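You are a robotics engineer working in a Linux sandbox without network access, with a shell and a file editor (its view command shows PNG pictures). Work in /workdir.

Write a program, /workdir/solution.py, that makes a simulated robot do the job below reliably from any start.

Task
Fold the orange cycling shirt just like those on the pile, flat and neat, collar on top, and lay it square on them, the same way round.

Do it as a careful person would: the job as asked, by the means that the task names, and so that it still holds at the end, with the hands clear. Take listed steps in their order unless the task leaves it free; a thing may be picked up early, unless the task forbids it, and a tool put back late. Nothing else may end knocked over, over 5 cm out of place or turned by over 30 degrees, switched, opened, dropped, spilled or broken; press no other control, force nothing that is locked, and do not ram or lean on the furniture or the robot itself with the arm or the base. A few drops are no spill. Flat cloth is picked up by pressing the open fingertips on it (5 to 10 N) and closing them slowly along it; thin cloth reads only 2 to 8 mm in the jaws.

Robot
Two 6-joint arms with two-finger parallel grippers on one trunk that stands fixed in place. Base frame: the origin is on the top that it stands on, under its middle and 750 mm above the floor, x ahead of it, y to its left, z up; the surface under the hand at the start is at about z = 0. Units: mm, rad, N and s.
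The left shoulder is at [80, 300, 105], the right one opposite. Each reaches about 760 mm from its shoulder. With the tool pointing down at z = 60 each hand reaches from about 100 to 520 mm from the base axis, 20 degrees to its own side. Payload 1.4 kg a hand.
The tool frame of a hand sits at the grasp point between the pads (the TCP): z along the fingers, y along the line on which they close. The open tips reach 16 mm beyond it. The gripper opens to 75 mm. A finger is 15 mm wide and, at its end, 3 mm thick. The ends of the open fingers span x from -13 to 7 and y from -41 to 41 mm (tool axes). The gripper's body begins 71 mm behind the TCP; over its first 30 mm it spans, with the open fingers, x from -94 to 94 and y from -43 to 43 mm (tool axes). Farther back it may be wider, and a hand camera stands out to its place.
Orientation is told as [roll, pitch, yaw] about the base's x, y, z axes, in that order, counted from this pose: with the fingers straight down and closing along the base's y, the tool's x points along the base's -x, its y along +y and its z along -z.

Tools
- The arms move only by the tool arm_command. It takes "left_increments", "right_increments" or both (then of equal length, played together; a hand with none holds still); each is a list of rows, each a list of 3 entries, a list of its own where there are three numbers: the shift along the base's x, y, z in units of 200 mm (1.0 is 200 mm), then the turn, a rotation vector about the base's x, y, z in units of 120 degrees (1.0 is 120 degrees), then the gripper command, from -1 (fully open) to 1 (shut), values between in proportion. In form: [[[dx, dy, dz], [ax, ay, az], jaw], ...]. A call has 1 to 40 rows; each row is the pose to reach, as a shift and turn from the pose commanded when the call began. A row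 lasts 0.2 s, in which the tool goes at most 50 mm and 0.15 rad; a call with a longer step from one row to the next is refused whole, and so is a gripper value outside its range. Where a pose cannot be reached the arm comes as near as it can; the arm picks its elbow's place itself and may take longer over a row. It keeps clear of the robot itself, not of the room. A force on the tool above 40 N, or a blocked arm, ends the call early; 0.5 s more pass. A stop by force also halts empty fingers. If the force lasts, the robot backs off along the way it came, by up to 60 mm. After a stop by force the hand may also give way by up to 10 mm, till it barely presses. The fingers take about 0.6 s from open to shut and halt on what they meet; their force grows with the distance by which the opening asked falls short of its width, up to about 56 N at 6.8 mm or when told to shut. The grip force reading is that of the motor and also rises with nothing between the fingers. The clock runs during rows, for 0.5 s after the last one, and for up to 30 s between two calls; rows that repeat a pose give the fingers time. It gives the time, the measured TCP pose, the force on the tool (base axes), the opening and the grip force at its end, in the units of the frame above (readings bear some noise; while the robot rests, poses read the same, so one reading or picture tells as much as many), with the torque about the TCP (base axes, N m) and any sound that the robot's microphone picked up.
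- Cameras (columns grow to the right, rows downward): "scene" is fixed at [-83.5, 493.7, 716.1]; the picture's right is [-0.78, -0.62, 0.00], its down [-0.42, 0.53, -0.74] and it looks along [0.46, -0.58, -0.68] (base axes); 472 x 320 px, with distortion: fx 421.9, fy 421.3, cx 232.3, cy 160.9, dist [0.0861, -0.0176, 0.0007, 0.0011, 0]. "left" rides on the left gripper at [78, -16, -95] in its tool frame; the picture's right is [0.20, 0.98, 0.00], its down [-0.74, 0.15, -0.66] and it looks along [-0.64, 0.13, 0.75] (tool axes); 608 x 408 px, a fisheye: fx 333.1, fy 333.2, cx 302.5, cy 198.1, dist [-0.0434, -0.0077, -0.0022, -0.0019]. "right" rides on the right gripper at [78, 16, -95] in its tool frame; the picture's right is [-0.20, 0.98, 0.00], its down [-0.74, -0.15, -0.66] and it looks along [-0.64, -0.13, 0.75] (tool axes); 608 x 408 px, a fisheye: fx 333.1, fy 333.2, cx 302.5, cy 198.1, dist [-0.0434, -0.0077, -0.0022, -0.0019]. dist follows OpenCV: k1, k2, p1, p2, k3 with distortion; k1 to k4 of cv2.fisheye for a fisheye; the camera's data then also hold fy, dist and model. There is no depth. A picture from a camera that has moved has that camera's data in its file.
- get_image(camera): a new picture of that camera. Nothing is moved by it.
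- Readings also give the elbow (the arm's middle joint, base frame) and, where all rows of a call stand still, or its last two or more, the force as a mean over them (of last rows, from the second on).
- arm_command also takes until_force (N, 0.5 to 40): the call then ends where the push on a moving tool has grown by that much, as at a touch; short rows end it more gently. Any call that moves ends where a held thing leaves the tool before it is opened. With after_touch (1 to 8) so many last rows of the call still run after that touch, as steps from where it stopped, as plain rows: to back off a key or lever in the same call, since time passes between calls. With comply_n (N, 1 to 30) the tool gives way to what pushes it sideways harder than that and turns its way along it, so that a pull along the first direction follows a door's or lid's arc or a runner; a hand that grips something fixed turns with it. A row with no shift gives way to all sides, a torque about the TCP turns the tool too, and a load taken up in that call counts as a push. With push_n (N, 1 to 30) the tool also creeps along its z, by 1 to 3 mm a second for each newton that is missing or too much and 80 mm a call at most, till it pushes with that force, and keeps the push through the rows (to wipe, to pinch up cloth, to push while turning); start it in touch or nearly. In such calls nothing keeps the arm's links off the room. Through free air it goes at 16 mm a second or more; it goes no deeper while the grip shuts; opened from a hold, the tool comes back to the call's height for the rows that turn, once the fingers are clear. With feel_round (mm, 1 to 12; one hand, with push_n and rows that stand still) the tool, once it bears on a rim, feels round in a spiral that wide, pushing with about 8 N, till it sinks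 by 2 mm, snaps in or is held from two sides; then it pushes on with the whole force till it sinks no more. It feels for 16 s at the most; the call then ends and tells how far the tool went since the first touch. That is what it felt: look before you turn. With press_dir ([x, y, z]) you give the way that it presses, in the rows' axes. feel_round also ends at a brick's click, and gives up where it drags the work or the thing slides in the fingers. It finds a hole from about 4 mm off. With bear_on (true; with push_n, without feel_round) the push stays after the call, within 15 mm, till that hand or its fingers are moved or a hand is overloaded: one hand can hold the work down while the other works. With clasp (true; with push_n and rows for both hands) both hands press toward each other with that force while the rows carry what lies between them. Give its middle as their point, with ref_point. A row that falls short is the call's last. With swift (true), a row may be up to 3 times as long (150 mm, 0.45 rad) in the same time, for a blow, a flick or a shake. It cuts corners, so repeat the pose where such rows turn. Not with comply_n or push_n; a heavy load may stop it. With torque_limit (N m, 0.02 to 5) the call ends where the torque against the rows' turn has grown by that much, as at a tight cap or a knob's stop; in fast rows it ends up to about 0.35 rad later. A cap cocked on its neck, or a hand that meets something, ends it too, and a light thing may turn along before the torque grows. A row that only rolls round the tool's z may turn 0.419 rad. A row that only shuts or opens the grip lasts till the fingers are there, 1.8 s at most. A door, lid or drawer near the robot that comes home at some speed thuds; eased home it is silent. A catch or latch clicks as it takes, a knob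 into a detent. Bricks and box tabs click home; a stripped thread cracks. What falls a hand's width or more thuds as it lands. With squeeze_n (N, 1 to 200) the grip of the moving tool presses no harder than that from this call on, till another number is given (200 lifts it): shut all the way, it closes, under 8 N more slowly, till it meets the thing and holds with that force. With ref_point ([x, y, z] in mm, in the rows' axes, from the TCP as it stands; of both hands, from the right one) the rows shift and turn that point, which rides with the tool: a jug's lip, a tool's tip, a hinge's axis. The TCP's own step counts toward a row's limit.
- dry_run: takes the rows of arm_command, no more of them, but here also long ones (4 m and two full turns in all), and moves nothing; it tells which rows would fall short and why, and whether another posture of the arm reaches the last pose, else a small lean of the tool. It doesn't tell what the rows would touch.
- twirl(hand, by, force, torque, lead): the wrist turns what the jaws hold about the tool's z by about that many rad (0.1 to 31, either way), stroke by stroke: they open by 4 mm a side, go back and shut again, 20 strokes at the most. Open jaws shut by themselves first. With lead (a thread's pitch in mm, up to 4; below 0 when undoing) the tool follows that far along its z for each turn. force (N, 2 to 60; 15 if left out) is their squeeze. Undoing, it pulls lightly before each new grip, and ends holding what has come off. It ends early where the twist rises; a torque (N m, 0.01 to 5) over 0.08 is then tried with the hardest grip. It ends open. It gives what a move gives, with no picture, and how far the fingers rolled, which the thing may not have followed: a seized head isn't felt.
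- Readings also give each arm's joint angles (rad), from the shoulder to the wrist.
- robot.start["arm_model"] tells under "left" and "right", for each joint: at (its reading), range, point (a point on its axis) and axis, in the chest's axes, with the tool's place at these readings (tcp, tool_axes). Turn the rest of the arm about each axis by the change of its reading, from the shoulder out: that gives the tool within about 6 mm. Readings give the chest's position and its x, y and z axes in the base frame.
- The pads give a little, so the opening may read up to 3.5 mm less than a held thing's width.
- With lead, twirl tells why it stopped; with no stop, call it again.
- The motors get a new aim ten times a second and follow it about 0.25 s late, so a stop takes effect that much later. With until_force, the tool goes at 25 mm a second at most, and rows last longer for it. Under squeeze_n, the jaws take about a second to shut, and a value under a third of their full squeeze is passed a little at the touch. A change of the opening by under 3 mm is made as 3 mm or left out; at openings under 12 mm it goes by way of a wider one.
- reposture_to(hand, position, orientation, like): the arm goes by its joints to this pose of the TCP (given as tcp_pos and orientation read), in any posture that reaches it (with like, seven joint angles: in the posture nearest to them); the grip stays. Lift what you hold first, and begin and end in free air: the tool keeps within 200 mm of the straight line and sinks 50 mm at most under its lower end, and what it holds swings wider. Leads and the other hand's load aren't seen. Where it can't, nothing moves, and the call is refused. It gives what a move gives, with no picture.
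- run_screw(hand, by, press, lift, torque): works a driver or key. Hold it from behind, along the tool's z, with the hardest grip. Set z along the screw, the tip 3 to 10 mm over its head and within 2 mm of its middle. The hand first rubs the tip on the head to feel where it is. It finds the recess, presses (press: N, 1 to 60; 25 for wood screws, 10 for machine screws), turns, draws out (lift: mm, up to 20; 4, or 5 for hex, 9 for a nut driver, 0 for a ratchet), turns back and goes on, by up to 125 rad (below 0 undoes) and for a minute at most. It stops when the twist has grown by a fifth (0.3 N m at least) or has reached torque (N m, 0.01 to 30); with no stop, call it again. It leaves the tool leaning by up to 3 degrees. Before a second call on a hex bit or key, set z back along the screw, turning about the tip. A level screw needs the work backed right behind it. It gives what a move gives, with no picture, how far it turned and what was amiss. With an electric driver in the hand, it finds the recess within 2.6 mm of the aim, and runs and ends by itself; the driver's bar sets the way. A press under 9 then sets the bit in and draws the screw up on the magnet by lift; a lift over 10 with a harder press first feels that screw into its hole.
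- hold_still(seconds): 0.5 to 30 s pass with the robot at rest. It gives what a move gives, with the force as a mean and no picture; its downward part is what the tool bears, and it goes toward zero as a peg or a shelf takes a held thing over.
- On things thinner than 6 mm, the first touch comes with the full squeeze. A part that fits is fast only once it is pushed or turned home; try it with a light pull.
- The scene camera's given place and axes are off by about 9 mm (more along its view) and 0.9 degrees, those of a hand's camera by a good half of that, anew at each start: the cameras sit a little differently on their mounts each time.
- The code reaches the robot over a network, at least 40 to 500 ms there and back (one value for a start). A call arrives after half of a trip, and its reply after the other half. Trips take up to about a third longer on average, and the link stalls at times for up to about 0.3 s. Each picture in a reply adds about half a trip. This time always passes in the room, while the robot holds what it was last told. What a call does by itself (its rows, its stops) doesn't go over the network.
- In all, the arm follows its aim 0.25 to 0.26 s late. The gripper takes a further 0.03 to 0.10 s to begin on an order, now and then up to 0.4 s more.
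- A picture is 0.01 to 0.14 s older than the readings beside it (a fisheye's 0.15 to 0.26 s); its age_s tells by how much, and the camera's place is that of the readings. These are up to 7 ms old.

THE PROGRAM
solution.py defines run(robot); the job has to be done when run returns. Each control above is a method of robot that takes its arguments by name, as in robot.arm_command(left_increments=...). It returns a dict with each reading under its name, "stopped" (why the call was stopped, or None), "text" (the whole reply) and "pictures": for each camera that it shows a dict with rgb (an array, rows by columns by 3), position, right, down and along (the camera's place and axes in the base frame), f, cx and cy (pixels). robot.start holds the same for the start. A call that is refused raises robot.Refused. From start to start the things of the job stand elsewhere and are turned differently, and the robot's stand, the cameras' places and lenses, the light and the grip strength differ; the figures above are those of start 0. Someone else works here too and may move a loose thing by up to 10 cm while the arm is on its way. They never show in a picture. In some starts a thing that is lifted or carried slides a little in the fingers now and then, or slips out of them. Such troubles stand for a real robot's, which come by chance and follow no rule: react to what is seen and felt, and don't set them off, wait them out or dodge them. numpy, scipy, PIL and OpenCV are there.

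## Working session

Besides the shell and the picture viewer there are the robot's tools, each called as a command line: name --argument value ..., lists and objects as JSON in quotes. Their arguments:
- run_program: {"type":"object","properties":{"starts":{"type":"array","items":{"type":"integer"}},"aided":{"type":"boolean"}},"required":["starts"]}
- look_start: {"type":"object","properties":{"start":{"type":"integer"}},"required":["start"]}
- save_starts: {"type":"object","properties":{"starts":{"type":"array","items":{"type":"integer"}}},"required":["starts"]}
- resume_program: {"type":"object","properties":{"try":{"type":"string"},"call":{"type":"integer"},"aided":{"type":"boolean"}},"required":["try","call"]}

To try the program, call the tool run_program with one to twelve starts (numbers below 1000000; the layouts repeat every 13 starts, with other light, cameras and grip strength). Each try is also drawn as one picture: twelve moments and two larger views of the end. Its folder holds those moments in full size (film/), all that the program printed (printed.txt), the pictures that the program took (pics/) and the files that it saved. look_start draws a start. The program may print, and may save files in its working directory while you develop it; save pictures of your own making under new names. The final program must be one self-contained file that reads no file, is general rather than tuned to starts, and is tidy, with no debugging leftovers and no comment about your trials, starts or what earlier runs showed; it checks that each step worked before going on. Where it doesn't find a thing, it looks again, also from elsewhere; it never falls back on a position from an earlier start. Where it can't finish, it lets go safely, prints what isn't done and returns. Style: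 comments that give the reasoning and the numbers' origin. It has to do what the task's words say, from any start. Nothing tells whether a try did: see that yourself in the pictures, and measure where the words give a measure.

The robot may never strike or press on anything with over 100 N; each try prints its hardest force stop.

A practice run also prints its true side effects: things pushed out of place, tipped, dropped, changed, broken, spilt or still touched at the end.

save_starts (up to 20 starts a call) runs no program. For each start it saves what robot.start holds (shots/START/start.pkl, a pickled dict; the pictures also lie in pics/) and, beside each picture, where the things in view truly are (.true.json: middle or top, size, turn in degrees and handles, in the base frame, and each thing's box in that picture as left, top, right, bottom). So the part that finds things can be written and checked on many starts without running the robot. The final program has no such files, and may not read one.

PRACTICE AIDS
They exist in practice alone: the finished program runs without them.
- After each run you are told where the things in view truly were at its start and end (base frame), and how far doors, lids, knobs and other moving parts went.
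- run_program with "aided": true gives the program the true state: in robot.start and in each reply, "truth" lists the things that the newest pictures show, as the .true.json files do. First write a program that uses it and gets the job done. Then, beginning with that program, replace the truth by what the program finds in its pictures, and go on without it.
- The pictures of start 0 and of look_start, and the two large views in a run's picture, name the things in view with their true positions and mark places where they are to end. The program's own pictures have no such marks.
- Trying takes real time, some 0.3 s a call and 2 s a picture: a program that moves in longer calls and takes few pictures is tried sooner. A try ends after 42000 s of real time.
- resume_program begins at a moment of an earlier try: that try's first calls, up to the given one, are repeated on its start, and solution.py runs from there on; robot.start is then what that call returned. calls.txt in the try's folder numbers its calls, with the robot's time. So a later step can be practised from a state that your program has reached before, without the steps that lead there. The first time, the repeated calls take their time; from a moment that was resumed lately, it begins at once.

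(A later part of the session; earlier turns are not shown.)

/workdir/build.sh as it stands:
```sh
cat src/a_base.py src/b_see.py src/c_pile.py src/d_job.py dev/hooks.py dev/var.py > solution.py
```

```bash
cd /workdir && cat src/b_see.py
```

```text
# ---------------------------------------------------------------- seeing

def project(lens, rays):
    """Pixels of directions in a fisheye camera's own axes."""
    k = lens["dist"]
    r = np.hypot(rays[..., 0], rays[..., 1]) + 1e-9
    t = np.minimum(np.arctan2(r, rays[..., 2]), 1.45)
    scale = t * (1 + t**2 * (k[0] + t**2 * (k[1] + t**2 * (k[2] + t**2 * k[3])))) / r
    return np.stack([lens["cx"] + lens["f"] * rays[..., 0] * scale,
                     lens["cy"] + lens["fy"] * rays[..., 1] * scale], -1)


def unproject(lens, pixels):
    K = np.array([[lens["f"], 0, lens["cx"]], [0, lens["fy"], lens["cy"]], [0, 0, 1.0]])
    flat = cv2.fisheye.undistortPoints(pixels.reshape(-1, 1, 2).astype(float), K, np.array(lens["dist"], float))
    return np.c_[flat[:, 0], np.ones(len(pixels))]


def free_field(hand, margin):
    """Where a hand camera's picture shows neither its rim nor the shut fingers."""
    free = np.zeros((408, 608), np.uint8)
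    cv2.circle(free, (302, 198), 330, 1, -1)
    fingers = np.array([(303, 148), (321, 148), (345, 205), (424, 300), (424, 315), (466, 315), (480, 408),
                        (165, 408), (170, 345), (218, 335), (222, 290), (285, 205)])
    cv2.fillPoly(free, [fingers if hand == "right" else fingers * [-1, 1] + [605, 0]], 0)
    return cv2.erode(free, np.ones((2 * margin + 1,) * 2), borderValue=0) > 0


def colours(rgb):
    """Hue in degrees, saturation and value from 0 to 1, after taking out the camera's colour cast
    (judged by the bright, pale pixels, which are mostly table)."""
    image = cv2.GaussianBlur(rgb.astype(np.float32), (0, 0), 0.8)
    pale = (image.min(2) > 0.75 * image.max(2)) & (image.min(2) > 120)
    if pale.sum() > 2000:
        white = np.median(image[pale], axis=0)
        image *= white.mean() / white
    return np.moveaxis(cv2.cvtColor(image / 255, cv2.COLOR_RGB2HSV), -1, 0)


def is_orange(rgb):
    hue, saturation, value = colours(rgb)
    return ((hue < 33) | (hue > 352)) & (saturation > 0.36) & (value > 0.25)


class View:
    """A hand camera's picture, with the means to lay it on a level plane."""

    def __init__(self, picture, arm):
        self.rgb, self.lens, self.arm = picture["rgb"], picture, arm
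        self.read_place = np.array(picture["position"], float)
        self.read_axes = np.array([picture["right"], picture["down"], picture["along"]], float)
        _, tool, points, axes = arm.chain(arm.posture() - arm.offsets)
        # How the camera turns and shifts with the six joint offsets and the six of its mount.
        self.sway = np.block([[axes.T, tool, np.zeros((3, 3))],
                              [np.cross(axes, self.read_place - points).T, np.zeros((3, 3)), tool]])
        self.shut = arm.opening < 5

    def pose(self, error=None):
        if error is None:
            error = self.sway @ np.r_[self.arm.offsets, self.arm.mount]
        return self.read_place + error[3:], self.read_axes @ turn(error[:3]).T

    def on_plane(self, rays, z, error=None):
        place, axes = self.pose(error)
        d = rays @ axes
        return place[:2] + d[:, :2] * ((z - place[2]) / np.minimum(d[:, 2], -0.05))[:, None]

    def blobs(self, mask):
        """Outlines, in pixels, of the mask's sizeable patches, the largest first."""
        mask = cv2.morphologyEx(mask.astype(np.uint8), cv2.MORPH_OPEN, np.ones((3, 3)))
        found = cv2.findContours(mask, cv2.RETR_EXTERNAL, cv2.CHAIN_APPROX_NONE)[0]
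        return [c[:, 0].astype(float) for c in sorted(found, key=cv2.contourArea, reverse=True)
                if cv2.contourArea(c) > 1500]

    def edge(self, outline):
        """Rays to an outline, set to a fraction of a pixel, which of them are the thing's own edge
        (and not the picture's or a finger's), and which have bare table beside them."""
        tangent = np.roll(outline, -3, 0) - np.roll(outline, 3, 0)
        normal = tangent[:, ::-1] * [-1, 1] / (np.hypot(*tangent.T)[:, None] + 1e-9)
        probe = outline[:, None] + normal[:, None] * np.arange(-4, 4.1, 0.5)[:, None]
        colour = np.stack([map_coordinates(self.rgb[..., i].astype(float), [probe[..., 1], probe[..., 0]],
                                           order=1, mode="nearest") for i in range(3)], -1)
        inner, outer = colour[:, :2].mean(1), colour[:, -2:].mean(1)
        change = (outer - inner)[:, None]
        share = ((colour - inner[:, None]) * change).sum(-1) / ((change * change).sum(-1) + 1)
        pixels = outline + normal * (4.25 - 0.5 * share.clip(0, 1).sum(1))[:, None].clip(-2, 2)
        own = free_field(self.arm.hand, 4)[outline[:, 1].astype(int), outline[:, 0].astype(int)]
        if not self.shut:
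            own = (outer.max(1) > 110) & (np.abs(outline - [303.5, 203.5]) < [298, 198]).all(1)
        table = (outer.min(1) > 90) & (outer.min(1) > 0.7 * outer.max(1))
        return unproject(self.lens, pixels), own, own & table

    def shirt_edge(self):
        """`edge` for the orange patch that borders most on the table: wood in the room is orange too."""
        edges = [self.edge(outline) for outline in self.blobs(is_orange(self.rgb))[:6]]
        edges = [e for e in edges if e[2].sum() > 60]
        return max(edges, key=lambda e: e[2].sum()) if edges else None

    def shirt_outline(self, z):
        """Points on the shirt's edge, which lies about z over the table."""
        edge = self.shirt_edge()
        return np.zeros((0, 2)) if edge is None else self.on_plane(edge[0][edge[1]], z)


class Shirt:
    """A T-shirt's cut in its own frame, from the middle of the collar's back edge.

    The numbers are this kind of shirt's outline, measured in calibrated pictures; `stretch`
    fits them to the one on the table."""

    CUT = np.array([(0, 0), (-2, 23), (-8, 42), (-17, 53), (-5, 66), (28, 147), (62, 210), (94, 260),
                    (187, 203), (170, 165), (433, 165)], float)

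    def __init__(self, stretch=(1, 1)):
        self.half = self.CUT * stretch
        self.outline = np.vstack([self.half[::-1], self.half[1:] * [1, -1]])
        self.top, self.length = self.half[3, 0], self.half[-1, 0]
        self.cuff, self.armpit, self.corner = self.half[7:9], self.half[9], self.half[10]


def find_flat_shirt(points):
    """The frame that lays the cut best on these edge points, and their median misfit."""
    points = points[::max(1, len(points) // 120)]
    outline, middle, fits = Shirt().outline, (points.min(0) + points.max(0)) / 2, []
    for angle in np.arange(0, 2 * np.pi, np.pi / 8):
        fit = least_squares(lambda x: edge_distance(Frame(x[:2], x[2]).local(points), outline),
                            np.r_[middle - 200 * toward(angle), angle], loss="soft_l1", f_scale=8,
                            x_scale=[1, 1, 0.005], max_nfev=25)
        fits.append((fit.cost, Frame(fit.x[:2], wrap(fit.x[2])), np.median(np.abs(fit.fun))))
    return min(fits, key=lambda f: f[0])[1:]


def calibrate(views, frame):
    """Fits the shirt's place and size and both arms' errors so that all views of the flat shirt agree.

    Sets the arms' offsets and mounts; returns the shirt's frame, its cut and the median misfit."""
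    seen = [(view, view.shirt_edge()) for view in views]
    seen = [(view, edge[0][edge[2]][::4]) for view, edge in seen if edge is not None]
    # Expected sizes of the unknowns: the joints' add up to the stated 2 to 6 degrees at the hand.
    arm_spread = np.r_[np.radians([1, 1, 1.5, 1.5, 1.5, 2.5, 0.4, 0.4, 0.4]), 3, 3, 3]
    view_spread = np.r_[np.radians([0.3] * 3), 1.5, 1.5, 1.5]
    spread = np.r_[100, 100, 0.3, 0.01, 0.01, arm_spread, arm_spread, np.tile(view_spread, len(seen))]
    x = np.zeros(len(spread))

    def misfit(view, rays, y):
        return edge_distance(frame.moved(y[:2], y[2]).local(view.on_plane(rays, 2.5, y[5:])), Shirt(1 + y[3:5]).outline)

    steps = np.r_[0.1, 0.1, [2e-4] * 6, 0.1, 0.1, 0.1]
    for trusted in (30, 20, 12, 8, 5, 3, 2, 1.5, 1.5, 1.5):     # mm; worse points count for little
        normal, pull, errors = np.diag(spread**-2), x / spread**2, []
        for i, (view, rays) in enumerate(seen):
            mix = np.zeros((11, len(x)))
            mix[:5, :5] = np.eye(5)
            first = 5 + 12 * HANDS.index(view.arm.hand)
            mix[5:, first:first + 12] = view.sway
            mix[5:, 29 + 6 * i:35 + 6 * i] = np.eye(6)
            y = mix @ x
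            error = misfit(view, rays, y)
            J = np.array([(misfit(view, rays, y + d) - error) / d.sum() for d in np.diag(steps)]).T @ mix
            weight = 1 / (1 + (error / trusted)**2)**2 / trusted**2
            normal += J.T @ (J * weight[:, None])
            pull += J.T @ (error * weight)
            errors += list(np.abs(error))
        x -= np.linalg.solve(normal, pull)
    for view, _ in seen:
        first = 5 + 12 * HANDS.index(view.arm.hand)
        view.arm.offsets, view.arm.mount = x[first:first + 6], x[first + 6:first + 12]
    return frame.moved(x[:2], x[2]), Shirt(1 + x[3:5]), np.median(errors)


def follow(frame, marks, outline):
    """Moves the frame so that its marks lie on the outline; also gives the share of them that do."""
    tree = cKDTree(outline)

    def misfit(x):
        return tree.query(frame.moved(x[:2], x[2]).world(marks))[0]

    fits = [least_squares(misfit, [u, v, 0], loss="soft_l1", f_scale=3, x_scale=[1, 1, 0.005], max_nfev=30)
            for u, v in ((0, 0), (0, 25), (0, -25), (25, 0), (-25, 0))]
    fit = min(fits, key=lambda f: f.cost)
    return frame.moved(fit.x[:2], fit.x[2]), np.mean(fit.fun < 6)
```

```bash
cd /workdir && cat src/c_pile.py src/d_job.py
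```

```text
class Pile:
    """The top shirt of the pile: its frame (from its middle, u away from the collar), size and height."""

    def __init__(self, frame, length, width, height, edge):
        self.frame, self.length, self.width, self.height, self.edge = frame, length, width, height, edge

    def corners(self):
        return self.frame.world(np.array([(-1, -1), (1, -1), (1, 1), (-1, 1)]) * [self.length / 2, self.width / 2])


def side_lines(local):
    """Offset and slope of the left and right edges of a long patch, from the middle of its length."""
    u0, u1 = local[:, 0].min(), local[:, 0].max()
    middle = local[np.abs(local[:, 0] - (u0 + u1) / 2) < 0.33 * (u1 - u0)]
    centre = (middle[:, 1].min() + middle[:, 1].max()) / 2
    return [np.polyfit(*middle[side * (middle[:, 1] - centre) > 0].T, 1) for side in (1, -1)]


def fit_packet(points):
    """Frame (from the middle, u away from the collar), length and width of a folded shirt's outline,
    and the depth of the collar's notch, which tells that end from the fold."""
    centre, size, degrees = cv2.minAreaRect(points.astype(np.float32))
    frame = Frame(centre, np.radians(degrees + (90 if size[1] > size[0] else 0)))
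    for _ in range(2):
        left, right = side_lines(frame.local(points))
        frame = frame.moved([0, (left[1] + right[1]) / 2], np.arctan((left[0] + right[0]) / 2))
    u, v = frame.local(points).T
    width = left[1] - right[1]

    def notch(way):
        middle, wings = np.abs(v) < 0.08 * width, np.abs(np.abs(v) - 0.27 * width) < 0.1 * width
        if not middle.any() or not wings.any():
            return 0.0
        return np.mean([(way * u[wings & (s * v > 0)]).max(initial=0) for s in (1, -1)]) - (way * u[middle]).max()

    depths = notch(-1), notch(1)
    frame = frame.moved([(u.min() + u.max()) / 2, 0], 0 if depths[0] > depths[1] else np.pi)
    return frame, u.max() - u.min(), width, max(depths) - min(depths)


def pile_edges(view):
    """Rays to the edge of each coloured patch, other than orange, that stands on the table: to the
    top shirt's own edge, going by the patch's chief colour."""
    hue, saturation, value = colours(view.rgb)
    coloured = (saturation > 0.3) & (value > 0.15) & ~is_orange(view.rgb)
    for outline in view.blobs(coloured)[:8]:
        if view.edge(outline)[2].mean() < 0.3:
            continue
        patch = cv2.fillPoly(np.zeros(hue.shape, np.uint8), [outline.astype(np.int32)], 1).astype(bool) & coloured
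        chief = np.argmax(np.histogram(hue[patch], 24, (0, 360))[0]) * 15 + 7.5
        for top in view.blobs(patch & (np.abs(wrap(np.radians(hue - chief))) < 0.7))[:1]:
            rays, own, _ = view.edge(top)
            yield rays[own], own.mean()


def find_pile(view, height):
    """The pile in this view, or None. A folded shirt's outline is its edge at half its thickness,
    about 10 mm under its top."""
    for rays, whole in pile_edges(view):
        points = view.on_plane(rays, height - 10)
        size = np.sort(cv2.minAreaRect(points.astype(np.float32))[1]) if len(points) > 50 else (0, 0)
        if whole > 0.97 and size[0] > 120 and size[1] < 330:
            frame, length, width, notch = fit_packet(points)
            if notch > 6:
                return Pile(frame, length, width, height, points)
    return None


# ---------------------------------------------------------------- handling cloth

P = dict(vh=130, hem_v=-10, apex=0.7, push=6, hem_apex=0.6, half_apex=0.7, half_open=40, half_depth=16,
         fold_depth=24, fold_open=60, lay_slope=0.85, lay_back=25)


def mirror(point, a, b):
    d = unit(np.subtract(b, a))
    return 2 * (a + d * ((np.asarray(point) - a) @ d)) - point


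def arc(start, end, headings, rise, z_end):
    """Waypoints that turn a flap over. Cloth does not stretch, so the tips must stay inside the half
    circle about the crease: they rise by the share `rise` of its radius."""
    radius = np.linalg.norm(end - start) / 2
    return [(at(start + (end - start) * f, 10 + (z_end - 10) * f + (rise * radius - 10) * np.sin(np.pi * f)**0.8),
             headings[0] + (headings[1] - headings[0]) * f, (0, 0)) for f in (0.12, 0.3, 0.5, 0.7, 0.88, 1.0)]


def hover(arm, tip, heading, near, opening, level=True):
    """Brings the open fingers over a place, coming down on it from above."""
    over = arm.solve(at(tip, 55), heading, near, level=level)[0]
    if arm.tip()[0][2] > 150:
        arm.travel(arm.solve(at(tip, 110), heading, over)[0], opening)
    arm.play(arm.rows([over], 40, opening))
    return over


def pinch(arm, q, inward, opening):
    """Takes the cloth's edge, ending in posture q. One tip stands on the cloth and stays where it is,
    so that the shirt is not dragged; the other comes along the table and turns the edge up."""
    tip, tool = arm.tip(q)
    heading = bearing(tool[:, 1])
    across = toward(heading) * np.sign(toward(heading) @ inward)
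    start = tip[:2] - across * opening / 2
    over = hover(arm, start, heading, q, opening)
    note("hover", arm)
    z = 10 * abs(tool[2, 0]) - 2        # leaning, the 20 mm wide tips touch with a corner
    down = arm.solve(at(start, z), heading, over, level=True)[0]
    shut = arm.solve(at(tip, z), heading, down, level=True)[0]
    arm.play(arm.rows([down], 16), pressing=True)
    rows = [(down, opening)] + [(down + (shut - down) * f, opening * (1 - f)) for f in np.linspace(0, 1, 8)[1:]]
    arm.play(rows, pressing=True, push_n=P['push'])
    arm.play(arm.rows([arm.solve(at(tip, z + 24), heading, shut, level=True)[0]], 12))
    note("pinched", arm)
    return arm.read("finger_gap") > 0.7


def let_go(arm, forward, opening=30):
    """Opens with the rear finger standing still, so that it does not rake the flap back, and rises."""
    q = arm.aimed_posture()
    tip, tool = arm.tip(q)
    heading = bearing(tool[:, 1])
    clear = tip + at(forward, 0) * opening / 2
    opened = arm.solve(clear, heading, q)[0]
    above = arm.solve(clear + [0, 0, 55], heading, opened)[0]
    rows = [(q + (opened - q) * f, opening * f) for f in (0.5, 1)]
    arm.play(rows + [(opened + (above - opened) * f, opening) for f in (0.2, 0.45, 0.7, 1)])


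class Job:
    def __init__(self, robot):
        self.robot = robot
        self.arms = [Arm(robot, hand) for hand in HANDS]
        self.frame = self.shirt = self.pile = None

    def nearest(self, point):
        return min(self.arms, key=lambda arm: np.linalg.norm(arm.base - point))

    def alone(self, arm):
        for other in self.arms:
            if other is not arm:
                other.park()
        return arm

    def choose(self, way, floor=0.0):
        """The arm that goes this way with least strain, with its postures and half turn."""
        plans = [(arm, *arm.plan(way, True, floor)) for arm in self.arms
                 if max(np.linalg.norm(w[0][:2] - arm.base) for w in way) < 700]
        if not plans or min(p[2] for p in plans) > 60:
            raise Trouble("the cloth is out of reach")
        arm, postures, cost, flip = min(plans, key=lambda p: p[2])
        note("plan", arm, cost)
        return self.alone(arm), postures, flip

    def survey(self):
        views = [View(self.robot.start["pictures"][arm.hand], arm) for arm in self.arms]
        seen = np.vstack([view.shirt_outline(2.5) for view in views])
        middle = np.clip(np.median(seen, axis=0), [330, -260], [430, 260]) if len(seen) else np.array([350.0, 0])
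        ring = np.array([toward(a) for a in np.arange(0, 6.2, 0.5)])
        near = self.nearest(middle)
        views.append(self.alone(near).look(middle + 250 * ring))
        frame, misfit = find_flat_shirt(views[-1].shirt_outline(2.5))
        outline = frame.world(along_line(Shirt().outline, 60))
        for arm in sorted(self.arms, key=lambda a: a is not near):
            first = np.sign(arm.posture()[5]) if arm is near else 0
            if arm is not near and np.linalg.norm(frame.world([200, 0]) - arm.base) > 560:
                continue
            self.alone(arm)
            if arm is not near:
                views.append(arm.look(outline))
                first = np.sign(arm.posture()[5])
            # One view from low down, with the wrist as it is when it pinches.
            arm.travel(np.array([bearing(frame.world([200, 0]) - arm.base) * arm.axes[0, 2], 0.1, 1.5, 1.43, np.pi / 2, 0]))
            views.append(arm.picture())
            views.append(arm.look(outline, -first))
        self.frame, self.shirt, misfit = calibrate(views, frame)
        note("calibrated", self, misfit)
        for arm, place in ((self.arms[0], (310, 460)), (self.arms[0], (270, 120))):
            self.pile = find_pile(self.alone(arm).look(np.array(place) + 170 * ring), 42)
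            if self.pile:
                break
        else:
            raise Trouble("no pile")
        self.half_width = self.pile.width / 2 + 3
        note("pile", self)

    def watch(self, folded=(), reach=260):
        """Looks at the shirt from above, brings its frame up to date and returns its outline in it.
        The marks are the edges that folding leaves in place: collar, mid-hem and any unfolded side."""
        shirt = self.shirt
        region = self.frame.world([(u, v) for u in (-30, 120, 280, shirt.length + 20) for v in (-reach, 0, reach)])
        arm = min(self.arms, key=lambda a: np.linalg.norm(a.base - region.mean(0)) - 80 * (a is self.last))
        view = self.alone(arm).look(region)
        outline = view.shirt_outline(4)
        marks = [along_line(np.vstack([shirt.half[3::-1], shirt.half[1:4] * [1, -1]]), 3),
                 along_line([(shirt.length, -60), (shirt.length, 60)], 6)]
        marks += [along_line(shirt.half[4:] * [1, side], 25) for side in (1, -1) if side not in folded]
        self.frame, share = follow(self.frame, np.vstack(marks), outline)
        note("watch", self, view, share)
        return self.frame.local(outline)

    last = None

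    def turn_over(self, edge, inward, depth, opening, target, inward_then, rise, z_end):
        """Pinches the edge (all in the shirt's frame) and lays the held point on the target."""
        f = self.frame
        start, end = f.world(edge + depth * inward), f.world(target)
        first = f.angle + bearing(inward)
        headings = first, first + wrap(bearing(inward_then) - bearing(inward))
        arm, postures, _ = self.choose([(at(start, 3), first, (0, 0))] + arc(start, end, headings, rise, z_end))
        self.last = arm
        if not pinch(arm, postures[0], toward(first), opening):
            let_go(arm, np.zeros(2))
            return False
        arm.play(arm.rows(postures[1:4], 25))
        note("apex", arm)
        arm.play(arm.rows(postures[4:], 25))
        note("laid", arm)
        let_go(arm, toward(headings[1]))
        return True

    def fold_sleeve(self, side):
        cuff = self.shirt.cuff * [1, side]
        inward = unit((cuff[0] - cuff[1])[::-1] * [1, -1]) * -side
        crease = np.array([(0, side * (self.half_width + 3)), (self.shirt.length, side * P['vh'])])
        held = cuff.mean(0) + 14 * inward
        target = mirror(held, *crease)
        return self.turn_over(cuff.mean(0), inward, 14, 40, target, target - mirror(held + inward, *crease), P['apex'], 14)

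    def fold_corner(self, side, outline):
        near_hem = outline[outline[:, 0] > self.shirt.length - 130]
        corner = near_hem[np.argmax(near_hem @ [0.45, side])]
        distance = np.linalg.norm(near_hem - corner, axis=1)
        inward = unit(near_hem[(distance > 25) & (distance < 45)].mean(0) - corner)
        note("corner", corner, inward)
        target = np.array([self.shirt.length - 16, side * (P['hem_v'] + 14)])
        return self.turn_over(corner + 9 * inward, unit(inward + [0, -side]), 13, 40, target, np.array([0, -side]), P['hem_apex'], 14)

    def draw_near(self):
        """Slides the shirt toward the arm, under two fingertips, if its hem is too far off to pinch."""
        hem = self.frame.world([self.shirt.length, 0])
        arm = self.nearest(hem)
        if np.linalg.norm(hem - arm.base) < 560 and abs(self.frame.local(arm.base)[1]) > 260:
            return False
        u, v = self.frame.local(arm.base)
        aside = np.sign(v) * max(abs(v), 225)
        shift = np.array([min(0, u + np.sqrt(510**2 - aside**2) - self.shirt.length), v - aside])
        note("drag", shift)
        self.alone(arm)
        way = [(at(self.frame.world([45, 0] + shift * f), 1), self.frame.angle + np.pi / 2, (0, 0)) for f in np.linspace(0, 1, 5)]
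        postures, _, flip = arm.plan(way, True)
        hover(arm, way[0][0], way[0][1] + flip, postures[0], 70)
        arm.play(arm.rows(postures[:1], 16), pressing=True)
        arm.play(arm.rows(postures, 14), pressing=True, push_n=5)
        arm.play(arm.rows([arm.solve(way[-1][0] + [0, 0, 70], way[0][1] + flip, postures[-1])[0]], 20))
        self.frame = self.frame.moved(shift)
        return True

    def fold_in_half(self, outline):
        left, right = side_lines(outline)
        v_hem = (np.polyval(left, self.shirt.length) + np.polyval(right, self.shirt.length)) / 2
        v_top = (left[1] + right[1]) / 2
        hem = outline[(np.abs(outline[:, 1] - v_hem) < 25) & (outline[:, 0] > 300)]
        edge = np.array([np.median(hem[:, 0]), v_hem])
        note("strip", left, right, edge)
        inward = np.array([-1.0, 0])
        return self.turn_over(edge, inward, P['half_depth'], P['half_open'], np.array([12 + P['half_depth'], v_top]), inward, P['half_apex'], 26)

    def carry(self):
        f, pile = self.frame, self.pile
        arm = min(self.arms, key=lambda a: max(np.linalg.norm(a.base - p) for p in (f.world([220, 0]), pile.frame.world([110, 0]))))
        ring = np.array([toward(a) for a in np.arange(0, 6.2, 0.5)])
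        view = self.alone(arm).look(pile.frame.origin + 170 * ring)
        self.pile = pile = find_pile(view, 42) or pile
        note("pile", self)
        view = arm.look(f.world([100, 0]) + 170 * ring)
        outline = f.local(view.shirt_outline(10))
        note("watch", self, view, 0)
        left, right = side_lines(outline)
        f = f.moved([0, (left[1] + right[1]) / 2], np.arctan((left[0] + right[0]) / 2))
        outline = f.local(self.frame.world(outline))
        top = outline[:, 0].min()
        fold = np.median(outline[(np.abs(outline[:, 1]) < 30) & (outline[:, 0] > 120), 0])
        depth = P['fold_depth']
        hang = fold - top - depth + 8
        note("packet", fold - top, left[1] - right[1])
        held = fold - depth
        way = [(at(f.world([held, 0]), 3), f.angle, (0, 0))]
        way += [(at(f.world([held - 0.6 * hang * s**1.5, 0]), 20 + hang * s), f.angle, (0, 0)) for s in (0.2, 0.45, 0.7, 1)]
        lifted = way[-1][0]
        end = (fold - top) / 2 - depth + 6
        first = at(pile.frame.world([end - hang - P['lay_back'], 0]), pile.height + hang + 12)
        best = None
        for swing in (np.pi, -np.pi):
            h = f.angle + wrap(pile.frame.angle - f.angle) + swing
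            over = []
            for s in np.linspace(0, 1, 6)[1:]:
                a, b = lifted[:2] - arm.base, first[:2] - arm.base
                xy = arm.base + toward(bearing(a) + s * wrap(bearing(b) - bearing(a))) * ((1 - s) * np.linalg.norm(a) + s * np.linalg.norm(b))
                over.append((at(xy, lifted[2] + (first[2] - lifted[2]) * min(1, 2 * s)), f.angle + (h - f.angle) * s, (0, 0)))
            lay = []
            for s in (0.15, 0.35, 0.55, 0.75, 0.9, 1):
                z = pile.height + 8 + hang * (P['lay_slope'] * (1 - s) + (1 - P['lay_slope']) * np.sqrt(1 - s * s))
                lay.append((at(pile.frame.world([end - (hang + P['lay_back']) * (1 - s), 0]), z), h, -0.4 * s * toward(pile.frame.angle)))
            postures, cost, _ = arm.plan(way + over + lay, True)
            if not best or cost < best[1]:
                best = postures, cost
        postures, cost = best
        note("plan", arm, cost)
        if not pinch(arm, postures[0], -toward(f.angle), P['fold_open']):
            let_go(arm, np.zeros(2))
            return False
        arm.play(arm.rows(postures[1:5], 22))
        note("apex", arm)
        arm.play(arm.rows(postures[5:10], 25))
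        note("apex", arm)
        arm.play(arm.rows(postures[10:13], 18))
        note("apex", arm)
        arm.play(arm.rows(postures[13:], 15))
        note("laid", arm)
        let_go(arm, toward(pile.frame.angle), 50)
        view = arm.look(pile.frame.origin + 170 * ring)
        note("final", self, view)
        return True

    def run(self):
        self.survey()
        self.watch()
        self.fold_sleeve(1)
        self.watch([1])
        self.fold_sleeve(-1)
        outline = self.watch([1, -1], 180)
        if self.draw_near():
            outline = self.watch([1, -1], 180)
        self.fold_corner(1, outline)
        outline = self.watch([1, -1], 180)
        self.fold_corner(-1, outline)
        outline = self.watch([1, -1], 130)
        self.fold_in_half(outline)
        self.carry()
        for arm in self.arms:
            arm.park()


def run(robot):
    job = Job(robot)
    try:
        job.run()
    except Trouble as trouble:
        print("Not done:", trouble)
```

```bash
cd /workdir && cat dev/hooks.py dev/var.py dev/fake.py dev/viz.py
```

```text
# ======================= development only =======================
import time as _time, pickle as _pickle, traceback as _tb
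_S = dict(n=0, t0=_time.time(), views=[], job=None)
def _log(*a):
    with open('log.txt', 'a') as f: print(*a, file=f)
def _top(view, frame, z, ur, vr, res=1.0):
    U, V = np.meshgrid(np.arange(*ur, res), np.arange(*vr, res), indexing='ij')
    xy = frame.world(np.stack([U, V], -1)); c, A = view.pose()
    uv = project(view.lens, (np.dstack([xy, np.full(U.shape, z)]) - c) @ A.T).astype(np.float32)
    im = cv2.remap(np.ascontiguousarray(view.rgb[:, :, ::-1]), uv[..., 0], uv[..., 1], cv2.INTER_CUBIC)
    for u in range(-200, 600, 50):
        for v in range(-300, 301, 50):
            cv2.circle(im, (int((v - vr[0]) / res), int((u - ur[0]) / res)), 1, (255, 0, 0) if u and v else (0, 160, 0), -1)
    return im
def _save(im, tag):
    _S['n'] += 1; cv2.imwrite(f"v{_S['n']:02d}_{tag}.jpg", im, [1, 93])
def _keep(tag, view, frame):
    _S['views'].append(dict(tag=tag, hand=view.arm.hand, lens=view.lens, pose=view.pose(), shut=view.shut, origin=frame.origin, angle=frame.angle))
    _pickle.dump(_S['views'], open('views.pkl', 'wb'))
def note(what, *a):
    r = np.round; job = _S['job']
    if what in ('hover', 'pinched', 'apex', 'laid'):
        arm = a[0]
        if what in SNAP and job.stage in SNAP_STAGES:
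            v = arm.picture(); _keep(what, v, job.frame); _save(v.rgb[:, :, ::-1], what)
            if what != 'hover': _save(job.robot.get_image(camera='scene')['pictures']['scene']['rgb'][:, :, ::-1], what + 'S')
    elif what == 'plan': _log('PLAN', a[0].hand, round(a[1], 1))
    elif what == 'calibrated': _log('CAL', r(job.frame.origin), r(np.degrees(job.frame.angle), 1), r(job.shirt.corner), r(a[1], 2), [r(np.degrees(x.offsets), 1) for x in job.arms])
    elif what == 'pile': p = job.pile; _log('PILE', r(p.frame.origin), r(np.degrees(p.frame.angle), 1), r(p.length), r(p.width))
    elif what == 'watch':
        _log('WATCH', a[1].arm.hand, r(job.frame.origin), r(np.degrees(job.frame.angle), 1), r(a[2], 2)); _keep(what, a[1], job.frame)
        _save(_top(a[1], job.frame, 6, (-50, 470), (-270, 270)), 'top')
    elif what == 'final':
        _keep(what, a[1], job.pile.frame); _save(_top(a[1], job.pile.frame, 55, (-170, 170), (-150, 150), .6), 'final')
    else: _log(what.upper(), *[r(x, 2) if isinstance(x, (np.ndarray, float)) else x for x in a])
_play = Arm.play
def _logged(self, rows, pressing=False, **o):
    s = _play(self, rows, pressing, **o)
    want = self.tip(rows[-1][0])[0]; tip, tool = self.tip()
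    _log(f" t={self.reading['time']:.1f} {self.hand[0]} n={len(rows)} tip {np.round(want)} err {np.round(tip-want)} lean {np.degrees(np.arccos(-tool[2,2])):.0f} hd {np.degrees(bearing(tool[:,1])):.0f} F {self.read('wrist_force')} gap {self.read('finger_gap')}", *o, s or '')
    return s
Arm.play = _logged
def _staged(name):
    fn = getattr(Job, name)
    def g(self, *a, **k):
        self.stage = name; _log('==', name); out = fn(self, *a, **k)
        if out is False and name != 'draw_near': _log('FAILED', name); print('failed', name)
        return out
    setattr(Job, name, g)
for _n in ('survey', 'fold_sleeve', 'fold_corner', 'draw_near', 'fold_in_half', 'carry'): _staged(_n)
_init = Job.__init__
def _init2(self, robot): _init(self, robot); _S['job'] = self
Job.__init__ = _init2
_run = run
def run(robot):
    if 'truth' in robot.start:
        neck = [t for t in robot.start['truth'] if 'orange' in t['name']][0]['neck']
        key = {78: 0, 94: 1 if neck[1] > 20 else 3, 71: 2, 301: 4, 268: 5, 293: 6, 75: 7, 82: 8, 86: 9, 290: 10, 273: 11, 291: 12}[int(neck[0])]
        P.update(VARIANTS.get(key, {})); _log('VARIANT', VARIANTS.get(key))
    try: _run(robot)
    except Exception: _log(_tb.format_exc()); print(_tb.format_exc()[-400:])
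    _log('real', round(_time.time() - _S['t0']))
SNAP=('hover','apex','laid'); SNAP_STAGES=('fold_in_half','carry')
VARIANTS={0:dict(vh=140),1:dict(vh=115),2:dict(vh=90),3:dict(vh=128,hem_v=10),7:dict(vh=160),8:dict(vh=115,hem_v=10),9:dict(vh=100,hem_v=10),
 4:dict(vh=140,hem_v=10),5:dict(vh=115),6:dict(vh=128),10:dict(vh=100),11:dict(vh=128,hem_v=10),12:dict(vh=150)}
"""A stand-in robot: ideal arms, and flat drawings of ideal folds. Catches crashes and unreachable rows."""
import pickle,json,sys,time,os
os.makedirs('/tmp/fk',exist_ok=True); src=open('/workdir/solution.py').read()
exec(open('/workdir/dev/lib.py').read())
os.chdir('/tmp/fk')
class Fake:
    class Refused(Exception): pass
    def __init__(s,i,G):
        s.G=G
        s.start=pickle.load(open(f'/workdir/shots/{i}/start.pkl','rb'))
        s.start['truth']=t=json.load(open(f'/workdir/shots/{i}/pics/000_scene.true.json'))['things']
        c=np.array(t[0]['own_corners'])[:,:2]; n=np.array(t[0]['neck'][:2])
        s.frame=G['Frame'](n,G['bearing']((c[0]+c[1])/2-n)); s.pile=G['Frame'](t[1]['centre'][:2],np.radians(t[1]['yaw']-90))
        s.r={k:v for k,v in s.start.items() if k!='arm_model'}
        s.k={h:Kin(s.start,h) for h in('left','right')}
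        s.c={h:[np.array(s.r[h+'_tcp_pos']),rpy(s.r[h+'_orientation'])] for h in s.k}
        s.q={h:s.k[h].q0.copy() for h in s.k}; s.pinches=0; s.cam={}
        for h in s.k:
            p=s.start['pictures'][h]; R=s.c[h][1]; s.cam[h]=(cam_axes(p)@R,R.T@(p['position']-s.c[h][0]))
        for h in s.k: s.start['pictures'][h]=s.get_image(h)['pictures'][h]
    def arm_command(s,left_increments=None,right_increments=None,swift=False,push_n=None,**kw):
        s.r=dict(s.r); n=0
        for h,rows in(('left',left_increments),('right',right_increments)):
            if not rows: continue
            assert len(rows)<=40; n=len(rows)
            p0,Q0=s.c[h]; pl,Ql=p0,Q0
            for d,a,j in rows:
                p=p0+200*np.array(d); Q=rotv(np.array(a)*2*np.pi/3)@Q0; m=3 if swift else 1
                assert np.linalg.norm(p-pl)<=50*m and np.linalg.norm(logr(Q@Ql.T))<=.15*m,('step',p-pl,logr(Q@Ql.T))
                assert -1<=j<=1
                q,e=s.k[h].ik(p,Q,s.q[h],margin=0)
                if e>1: print('   !!! unreachable',h,np.round(p),round(e,1),np.round(q,2))
                if swift and p[2]<70: print('   !!! low swift',h,np.round(p))
                s.q[h]=q; pl,Ql=p,Q
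            if push_n and j>.9: s.pinches+=1
            if push_n and j<0 and len(rows)>4: s.frame=s.G['Frame'](s.frame.origin+(p-p0)[:2],s.frame.angle)
            s.c[h]=[p,Q]
            s.r[h+'_tcp_pos']=list(p); s.r[h+'_orientation']=list(Rot.from_matrix(Q@R0).as_euler('xyz'))
            s.r[h+'_joint angles']=list(np.insert(s.q[h],2,0)); s.r[h+'_finger_gap']=max(2.5,(1-j)*37.5)
            s.r[h+'_wrist_force']=[0,0,6.0 if push_n else 0]
        s.r['time']+=.2*n+.8+(1 if push_n else 0)
        return s.r
    def hold_still(s,seconds): return s.r
    def get_image(s,camera):
        s.r['time']+=.4; G=s.G
        pic=dict(s.start['pictures'][camera])
        if camera!='scene':
            p,R=s.c[camera]; A=s.cam[camera][0]@R.T
            pic.update(position=p+R@s.cam[camera][1],right=A[0],down=A[1],along=A[2])
            im=np.full((408,608,3),215,np.uint8)
            def draw(fr,poly,z,col):
                P=fr.world(G['along_line'](np.vstack([poly,poly[:1]]),5))
                cv2.fillPoly(im,[np.round(project0(pic,np.c_[P,np.full(len(P),z)])*8).astype(np.int32)],col,cv2.LINE_AA,3)
            cut=G['Shirt'].CUT; k=s.pinches
            def half(sl,co,L=433): return cut if not sl else np.vstack([cut[:5],[(5,92)]+([(L,80)] if co else [(300,105),(415,140),(433,110)])])
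            def both(a,b): return np.vstack([a[::-1],b[1:]*[1,-1]])
            pk=both(half(1,1,208),half(1,1,208))
            draw(s.pile,pk-[96,0],32,(60,130,200))
            if k>=6: draw(s.pile,pk-[96,0],53,(235,120,50))
            elif k==5: draw(s.frame,pk,10,(235,120,50))
            else: draw(s.frame,both(half(k>0,k>2),half(k>1,k>3)),3,(235,120,50))
            pic['rgb']=im
        return {'pictures':{camera:pic},'truth':s.start['truth'],'stopped':None,'text':'taken'}
for i in map(int,sys.argv[1:]):
    os.system('rm -f /tmp/fk/*'); G={}; exec(compile(src,'solution.py','exec'),G)
    t=time.process_time(); f=Fake(i,G); G['run'](f)
    L=open('log.txt').read().split('\n') if os.path.exists('log.txt') else []
    print('start',i,'sim %.0f cpu %.1f'%(f.r['time'],time.process_time()-t),' '.join(l[5]+l.split()[-1] if l.startswith('PLAN') else l for l in L if l.startswith(('PLAN','DRAG'))))
exec(open('/workdir/dev/lib.py').read())
import json,glob,os,sys
def loadpic(p):
    d=json.load(open(p[:-4]+'.json')); d['rgb']=cv2.imread(p)[:,:,::-1].copy(); return d
def top(pic,o,ang,ur=(-80,520),vr=(-320,320),z=3,res=1.0,grid=True):
    """rows: along the axis (down the picture), columns: left direction (to the right)"""
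    a=np.array([np.cos(ang),np.sin(ang),0]); l=np.array([-a[1],a[0],0])
    U,V=np.meshgrid(np.arange(ur[0],ur[1],res),np.arange(vr[0],vr[1],res),indexing='ij')
    P=v3(o,z)+U[...,None]*a+V[...,None]*l
    uv=project0(pic,P).astype(np.float32)
    im=cv2.remap(pic['rgb'][:,:,::-1],uv[...,0],uv[...,1],cv2.INTER_CUBIC)
    if grid:
        for u in range(-100,900,50):
            for v in range(-600,601,50):
                cv2.circle(im,(int((v-vr[0])/res),int((u-ur[0])/res)),2 if (u%100==0 and v%100==0) else 1,(255,0,0) if u and v else (0,160,0),-1)
    return im
def truth(i):
    t=json.load(open(f'/workdir/shots/{i}/pics/000_scene.true.json'))['things']
    s=t[0]; c=np.array(s['own_corners'])[:,:2]; n=np.array(s['neck'][:2]); h=(c[0]+c[1])/2
    return n,np.arctan2(*(h-n)[::-1]),t
def tile(ims,n):
    H=max(i.shape[0] for i in ims); W=max(i.shape[1] for i in ims)
    ims=[cv2.copyMakeBorder(i,0,H-i.shape[0]+2,0,W-i.shape[1]+2,cv2.BORDER_CONSTANT) for i in ims]
    while len(ims)%n: ims.append(np.zeros_like(ims[0]))
    return np.vstack([np.hstack(ims[k:k+n]) for k in range(0,len(ims),n)])
def lab(im,t):
    im=np.ascontiguousarray(im); cv2.putText(im,str(t),(4,16),0,0.55,(0,0,0),3); cv2.putText(im,str(t),(4,16),0,0.55,(0,255,255),1); return im
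```

View /workdir/start0/pics/000_scene.png

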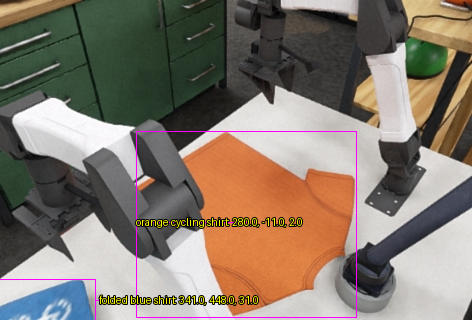

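```bash
cd /workdir && sh build.sh && for i in 1 8 9 2; do python3 dev/fake.py $i; cp /tmp/fk/log.txt /tmp/log$i.txt; done; tail -32 /tmp/log1.txt; cat shots/0/pics/000_scene.true.json | python3 -c "import json,sys; print(json.load(sys.stdin))"
```

```text
start 1 sim 171 cpu 6.6 l6.0 r0.0 l5.3 r7.5 l11.1 l121.8
start 8 sim 174 cpu 6.1 l5.5 r2.7 l4.1 r5.4 l10.4 l170.2
start 9 sim 192 cpu 5.8 l4.8 r0.0 DRAG [-28.66 -45.54] l2.7 r3.3 r6.6 l182.5
^^^^^^^^^^^^^^^^^^^^^^^^^^^^^^^^^^^^^^^^
  File "/workdir/dev/fake.py", line 29, in arm_command
    assert np.linalg.norm(p-pl)<=50*m and np.linalg.norm(logr(Q@Ql.T))<=.15*m,('step',p-pl,logr(Q@Ql.T))
           ^^^^^^^^^^^^^^^^^^^^^^^^^^^^^^^^^^^^^^^^^^^^^^^^^^^^^^^^^^^^^^^^^^
AssertionError: ('step', array([-9.58288749,  1.70871461, -0.35549382]), array([-0.1287401 , -0.11764383, -0.0249026 ]))

start 2 sim 125 cpu 4.1 l6.7 r8.4 l0.9 r0.0 r9.3
== fold_in_half
STRIP [-3.00e-02  9.32e+01] [ 3.000e-02 -9.232e+01] [433.44   1.4 ]
PLAN left 11.1
 t=106.2 r n=5 tip [ 314. -473.  191.] err [ 0. -0.  0.] lean 20 hd 56 F [0. 0. 0.] gap 2.5 swift 
 t=108.4 l n=7 tip [531.  34. 110.] err [-0.  0. -0.] lean 24 hd 1 F [0. 0. 0.] gap 40.0 swift 
 t=110.0 l n=4 tip [531.  34.  55.] err [-0.  0. -0.] lean 33 hd 6 F [0. 0. 0.] gap 40.0 
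 t=112.0 l n=4 tip [531.  34.   1.] err [-0.  0. -0.] lean 26 hd 5 F [0. 0. 0.] gap 40.0 
 t=115.4 l n=8 tip [511.  34.   1.] err [0. 0. 0.] lean 20 hd 3 F [0. 0. 6.] gap 2.5 push_n 
 t=116.6 l n=2 tip [511.  34.  25.] err [-0.  0. -0.] lean 23 hd 4 F [0. 0. 0.] gap 2.5 
 t=119.6 l n=11 tip [316.  34. 144.] err [-0.  0. -0.] lean 6 hd -0 F [0. 0. 0.] gap 2.5 
 t=123.4 l n=11 tip [121.  34.  26.] err [-0.  0. -0.] lean 0 hd -0 F [0. 0. 0.] gap 2.5 
 t=126.2 l n=6 tip [106.  34.  81.] err [-0.  0. -0.] lean 0 hd -0 F [0. 0. 0.] gap 30.0 
== carry
 t=129.8 l n=14 tip [282. 541. 438.] err [-0. -0. -0.] lean 52 hd -91 F [0. 0. 0.] gap 2.5 swift 
PILE [287. 499.] 11.1 226.0 175.0
 t=132.2 l n=6 tip [279.   6. 415.] err [-0.  0. -0.] lean 49 hd 164 F [0. 0. 0.] gap 2.5 swift 
WATCH left [93. 34.] -0.2 0
PACKET 226.31 186.2
PLAN left 121.8
 t=134.2 l n=4 tip [308.  28. 110.] err [-0.  0. -0.] lean 5 hd 164 F [0. 0. 0.] gap 60.0 swift 
 t=135.4 l n=2 tip [308.  28.  55.] err [-0.  0. -0.] lean 5 hd 164 F [0. 0. 0.] gap 60.0 
 t=137.4 l n=4 tip [308.  28.   1.] err [-0.  0.  0.] lean 5 hd 164 F [0. 0. 0.] gap 60.0 
 t=140.8 l n=8 tip [279.  34.   1.] err [ 0.  0. -0.] lean 7 hd 163 F [0. 0. 6.] gap 2.5 push_n 
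 t=142.2 l n=3 tip [279.  34.  25.] err [-0.  0. -0.] lean 7 hd 163 F [0. 0. 0.] gap 2.5 
 t=145.6 l n=13 tip [153.  34. 230.] err [-0.  0. -0.] lean 35 hd 157 F [0. 0. 0.] gap 2.5 
 t=155.0 l n=39 tip [166. 505. 252.] err [ 0. -0.  0.] lean 84 hd 25 F [0. 0. 0.] gap 2.5 
 t=160.4 l n=19 tip [276. 497. 157.] err [-0. -0. -0.] lean 7 hd 11 F [0. 0. 0.] gap 2.5 
 t=164.4 l n=12 tip [380. 517.  50.] err [-0. -0. -0.] lean 14 hd 11 F [0. 0. 0.] gap 2.5 
 t=167.2 l n=6 tip [405. 522. 105.] err [-0. -0. -0.] lean 0 hd 11 F [0. 0. 0.] gap 50.0 
 t=168.6 l n=3 tip [360. 550. 313.] err [-0. -0. -0.] lean 34 hd 7 F [0. 0. 0.] gap 2.5 swift 
 t=171.2 l n=7 tip [314. 474. 191.] err [ 0. -0. -0.] lean 20 hd 124 F [0. 0. 0.] gap 2.5 swift 
real 6
{'time_s': 0.0, 'things': [{'name': 'orange cycling shirt', 'centre': [280.0, -11.0, 2.0], 'corners': [[495.0, -199.0, 2.0], [526.0, 133.0, 2.0], [189.0, 251.0, 3.0], [143.0, -252.0, 3.0]], 'top_z': 9.0, 'own_corners': [[526.0, 133.0, 2.0], [495.0, -199.0, 2.0], [143.0, -252.0, 3.0], [189.0, 251.0, 3.0]], 'lies_open': 1.0, 'neck': [78.0, 8.0, 2.0], 'box': [136, 131, 356, 317]}, {'name': 'folded blue shirt', 'centre': [341.0, 448.0, 31.0], 'size': [189.0, 229.0, 21.0], 'yaw': 63.0, 'tilt': 0, 'foot_top_z': [21.0, 42.0], 'box': [-12, 279, 95, 326]}, {'name': 'folded yellow shirt', 'centre': [337.0, 455.0, 10.0], 'size': [189.0, 229.0, 21.0], 'yaw': 60.0, 'tilt': 0, 'foot_top_z': [-2.0, 22.0]}]}
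```

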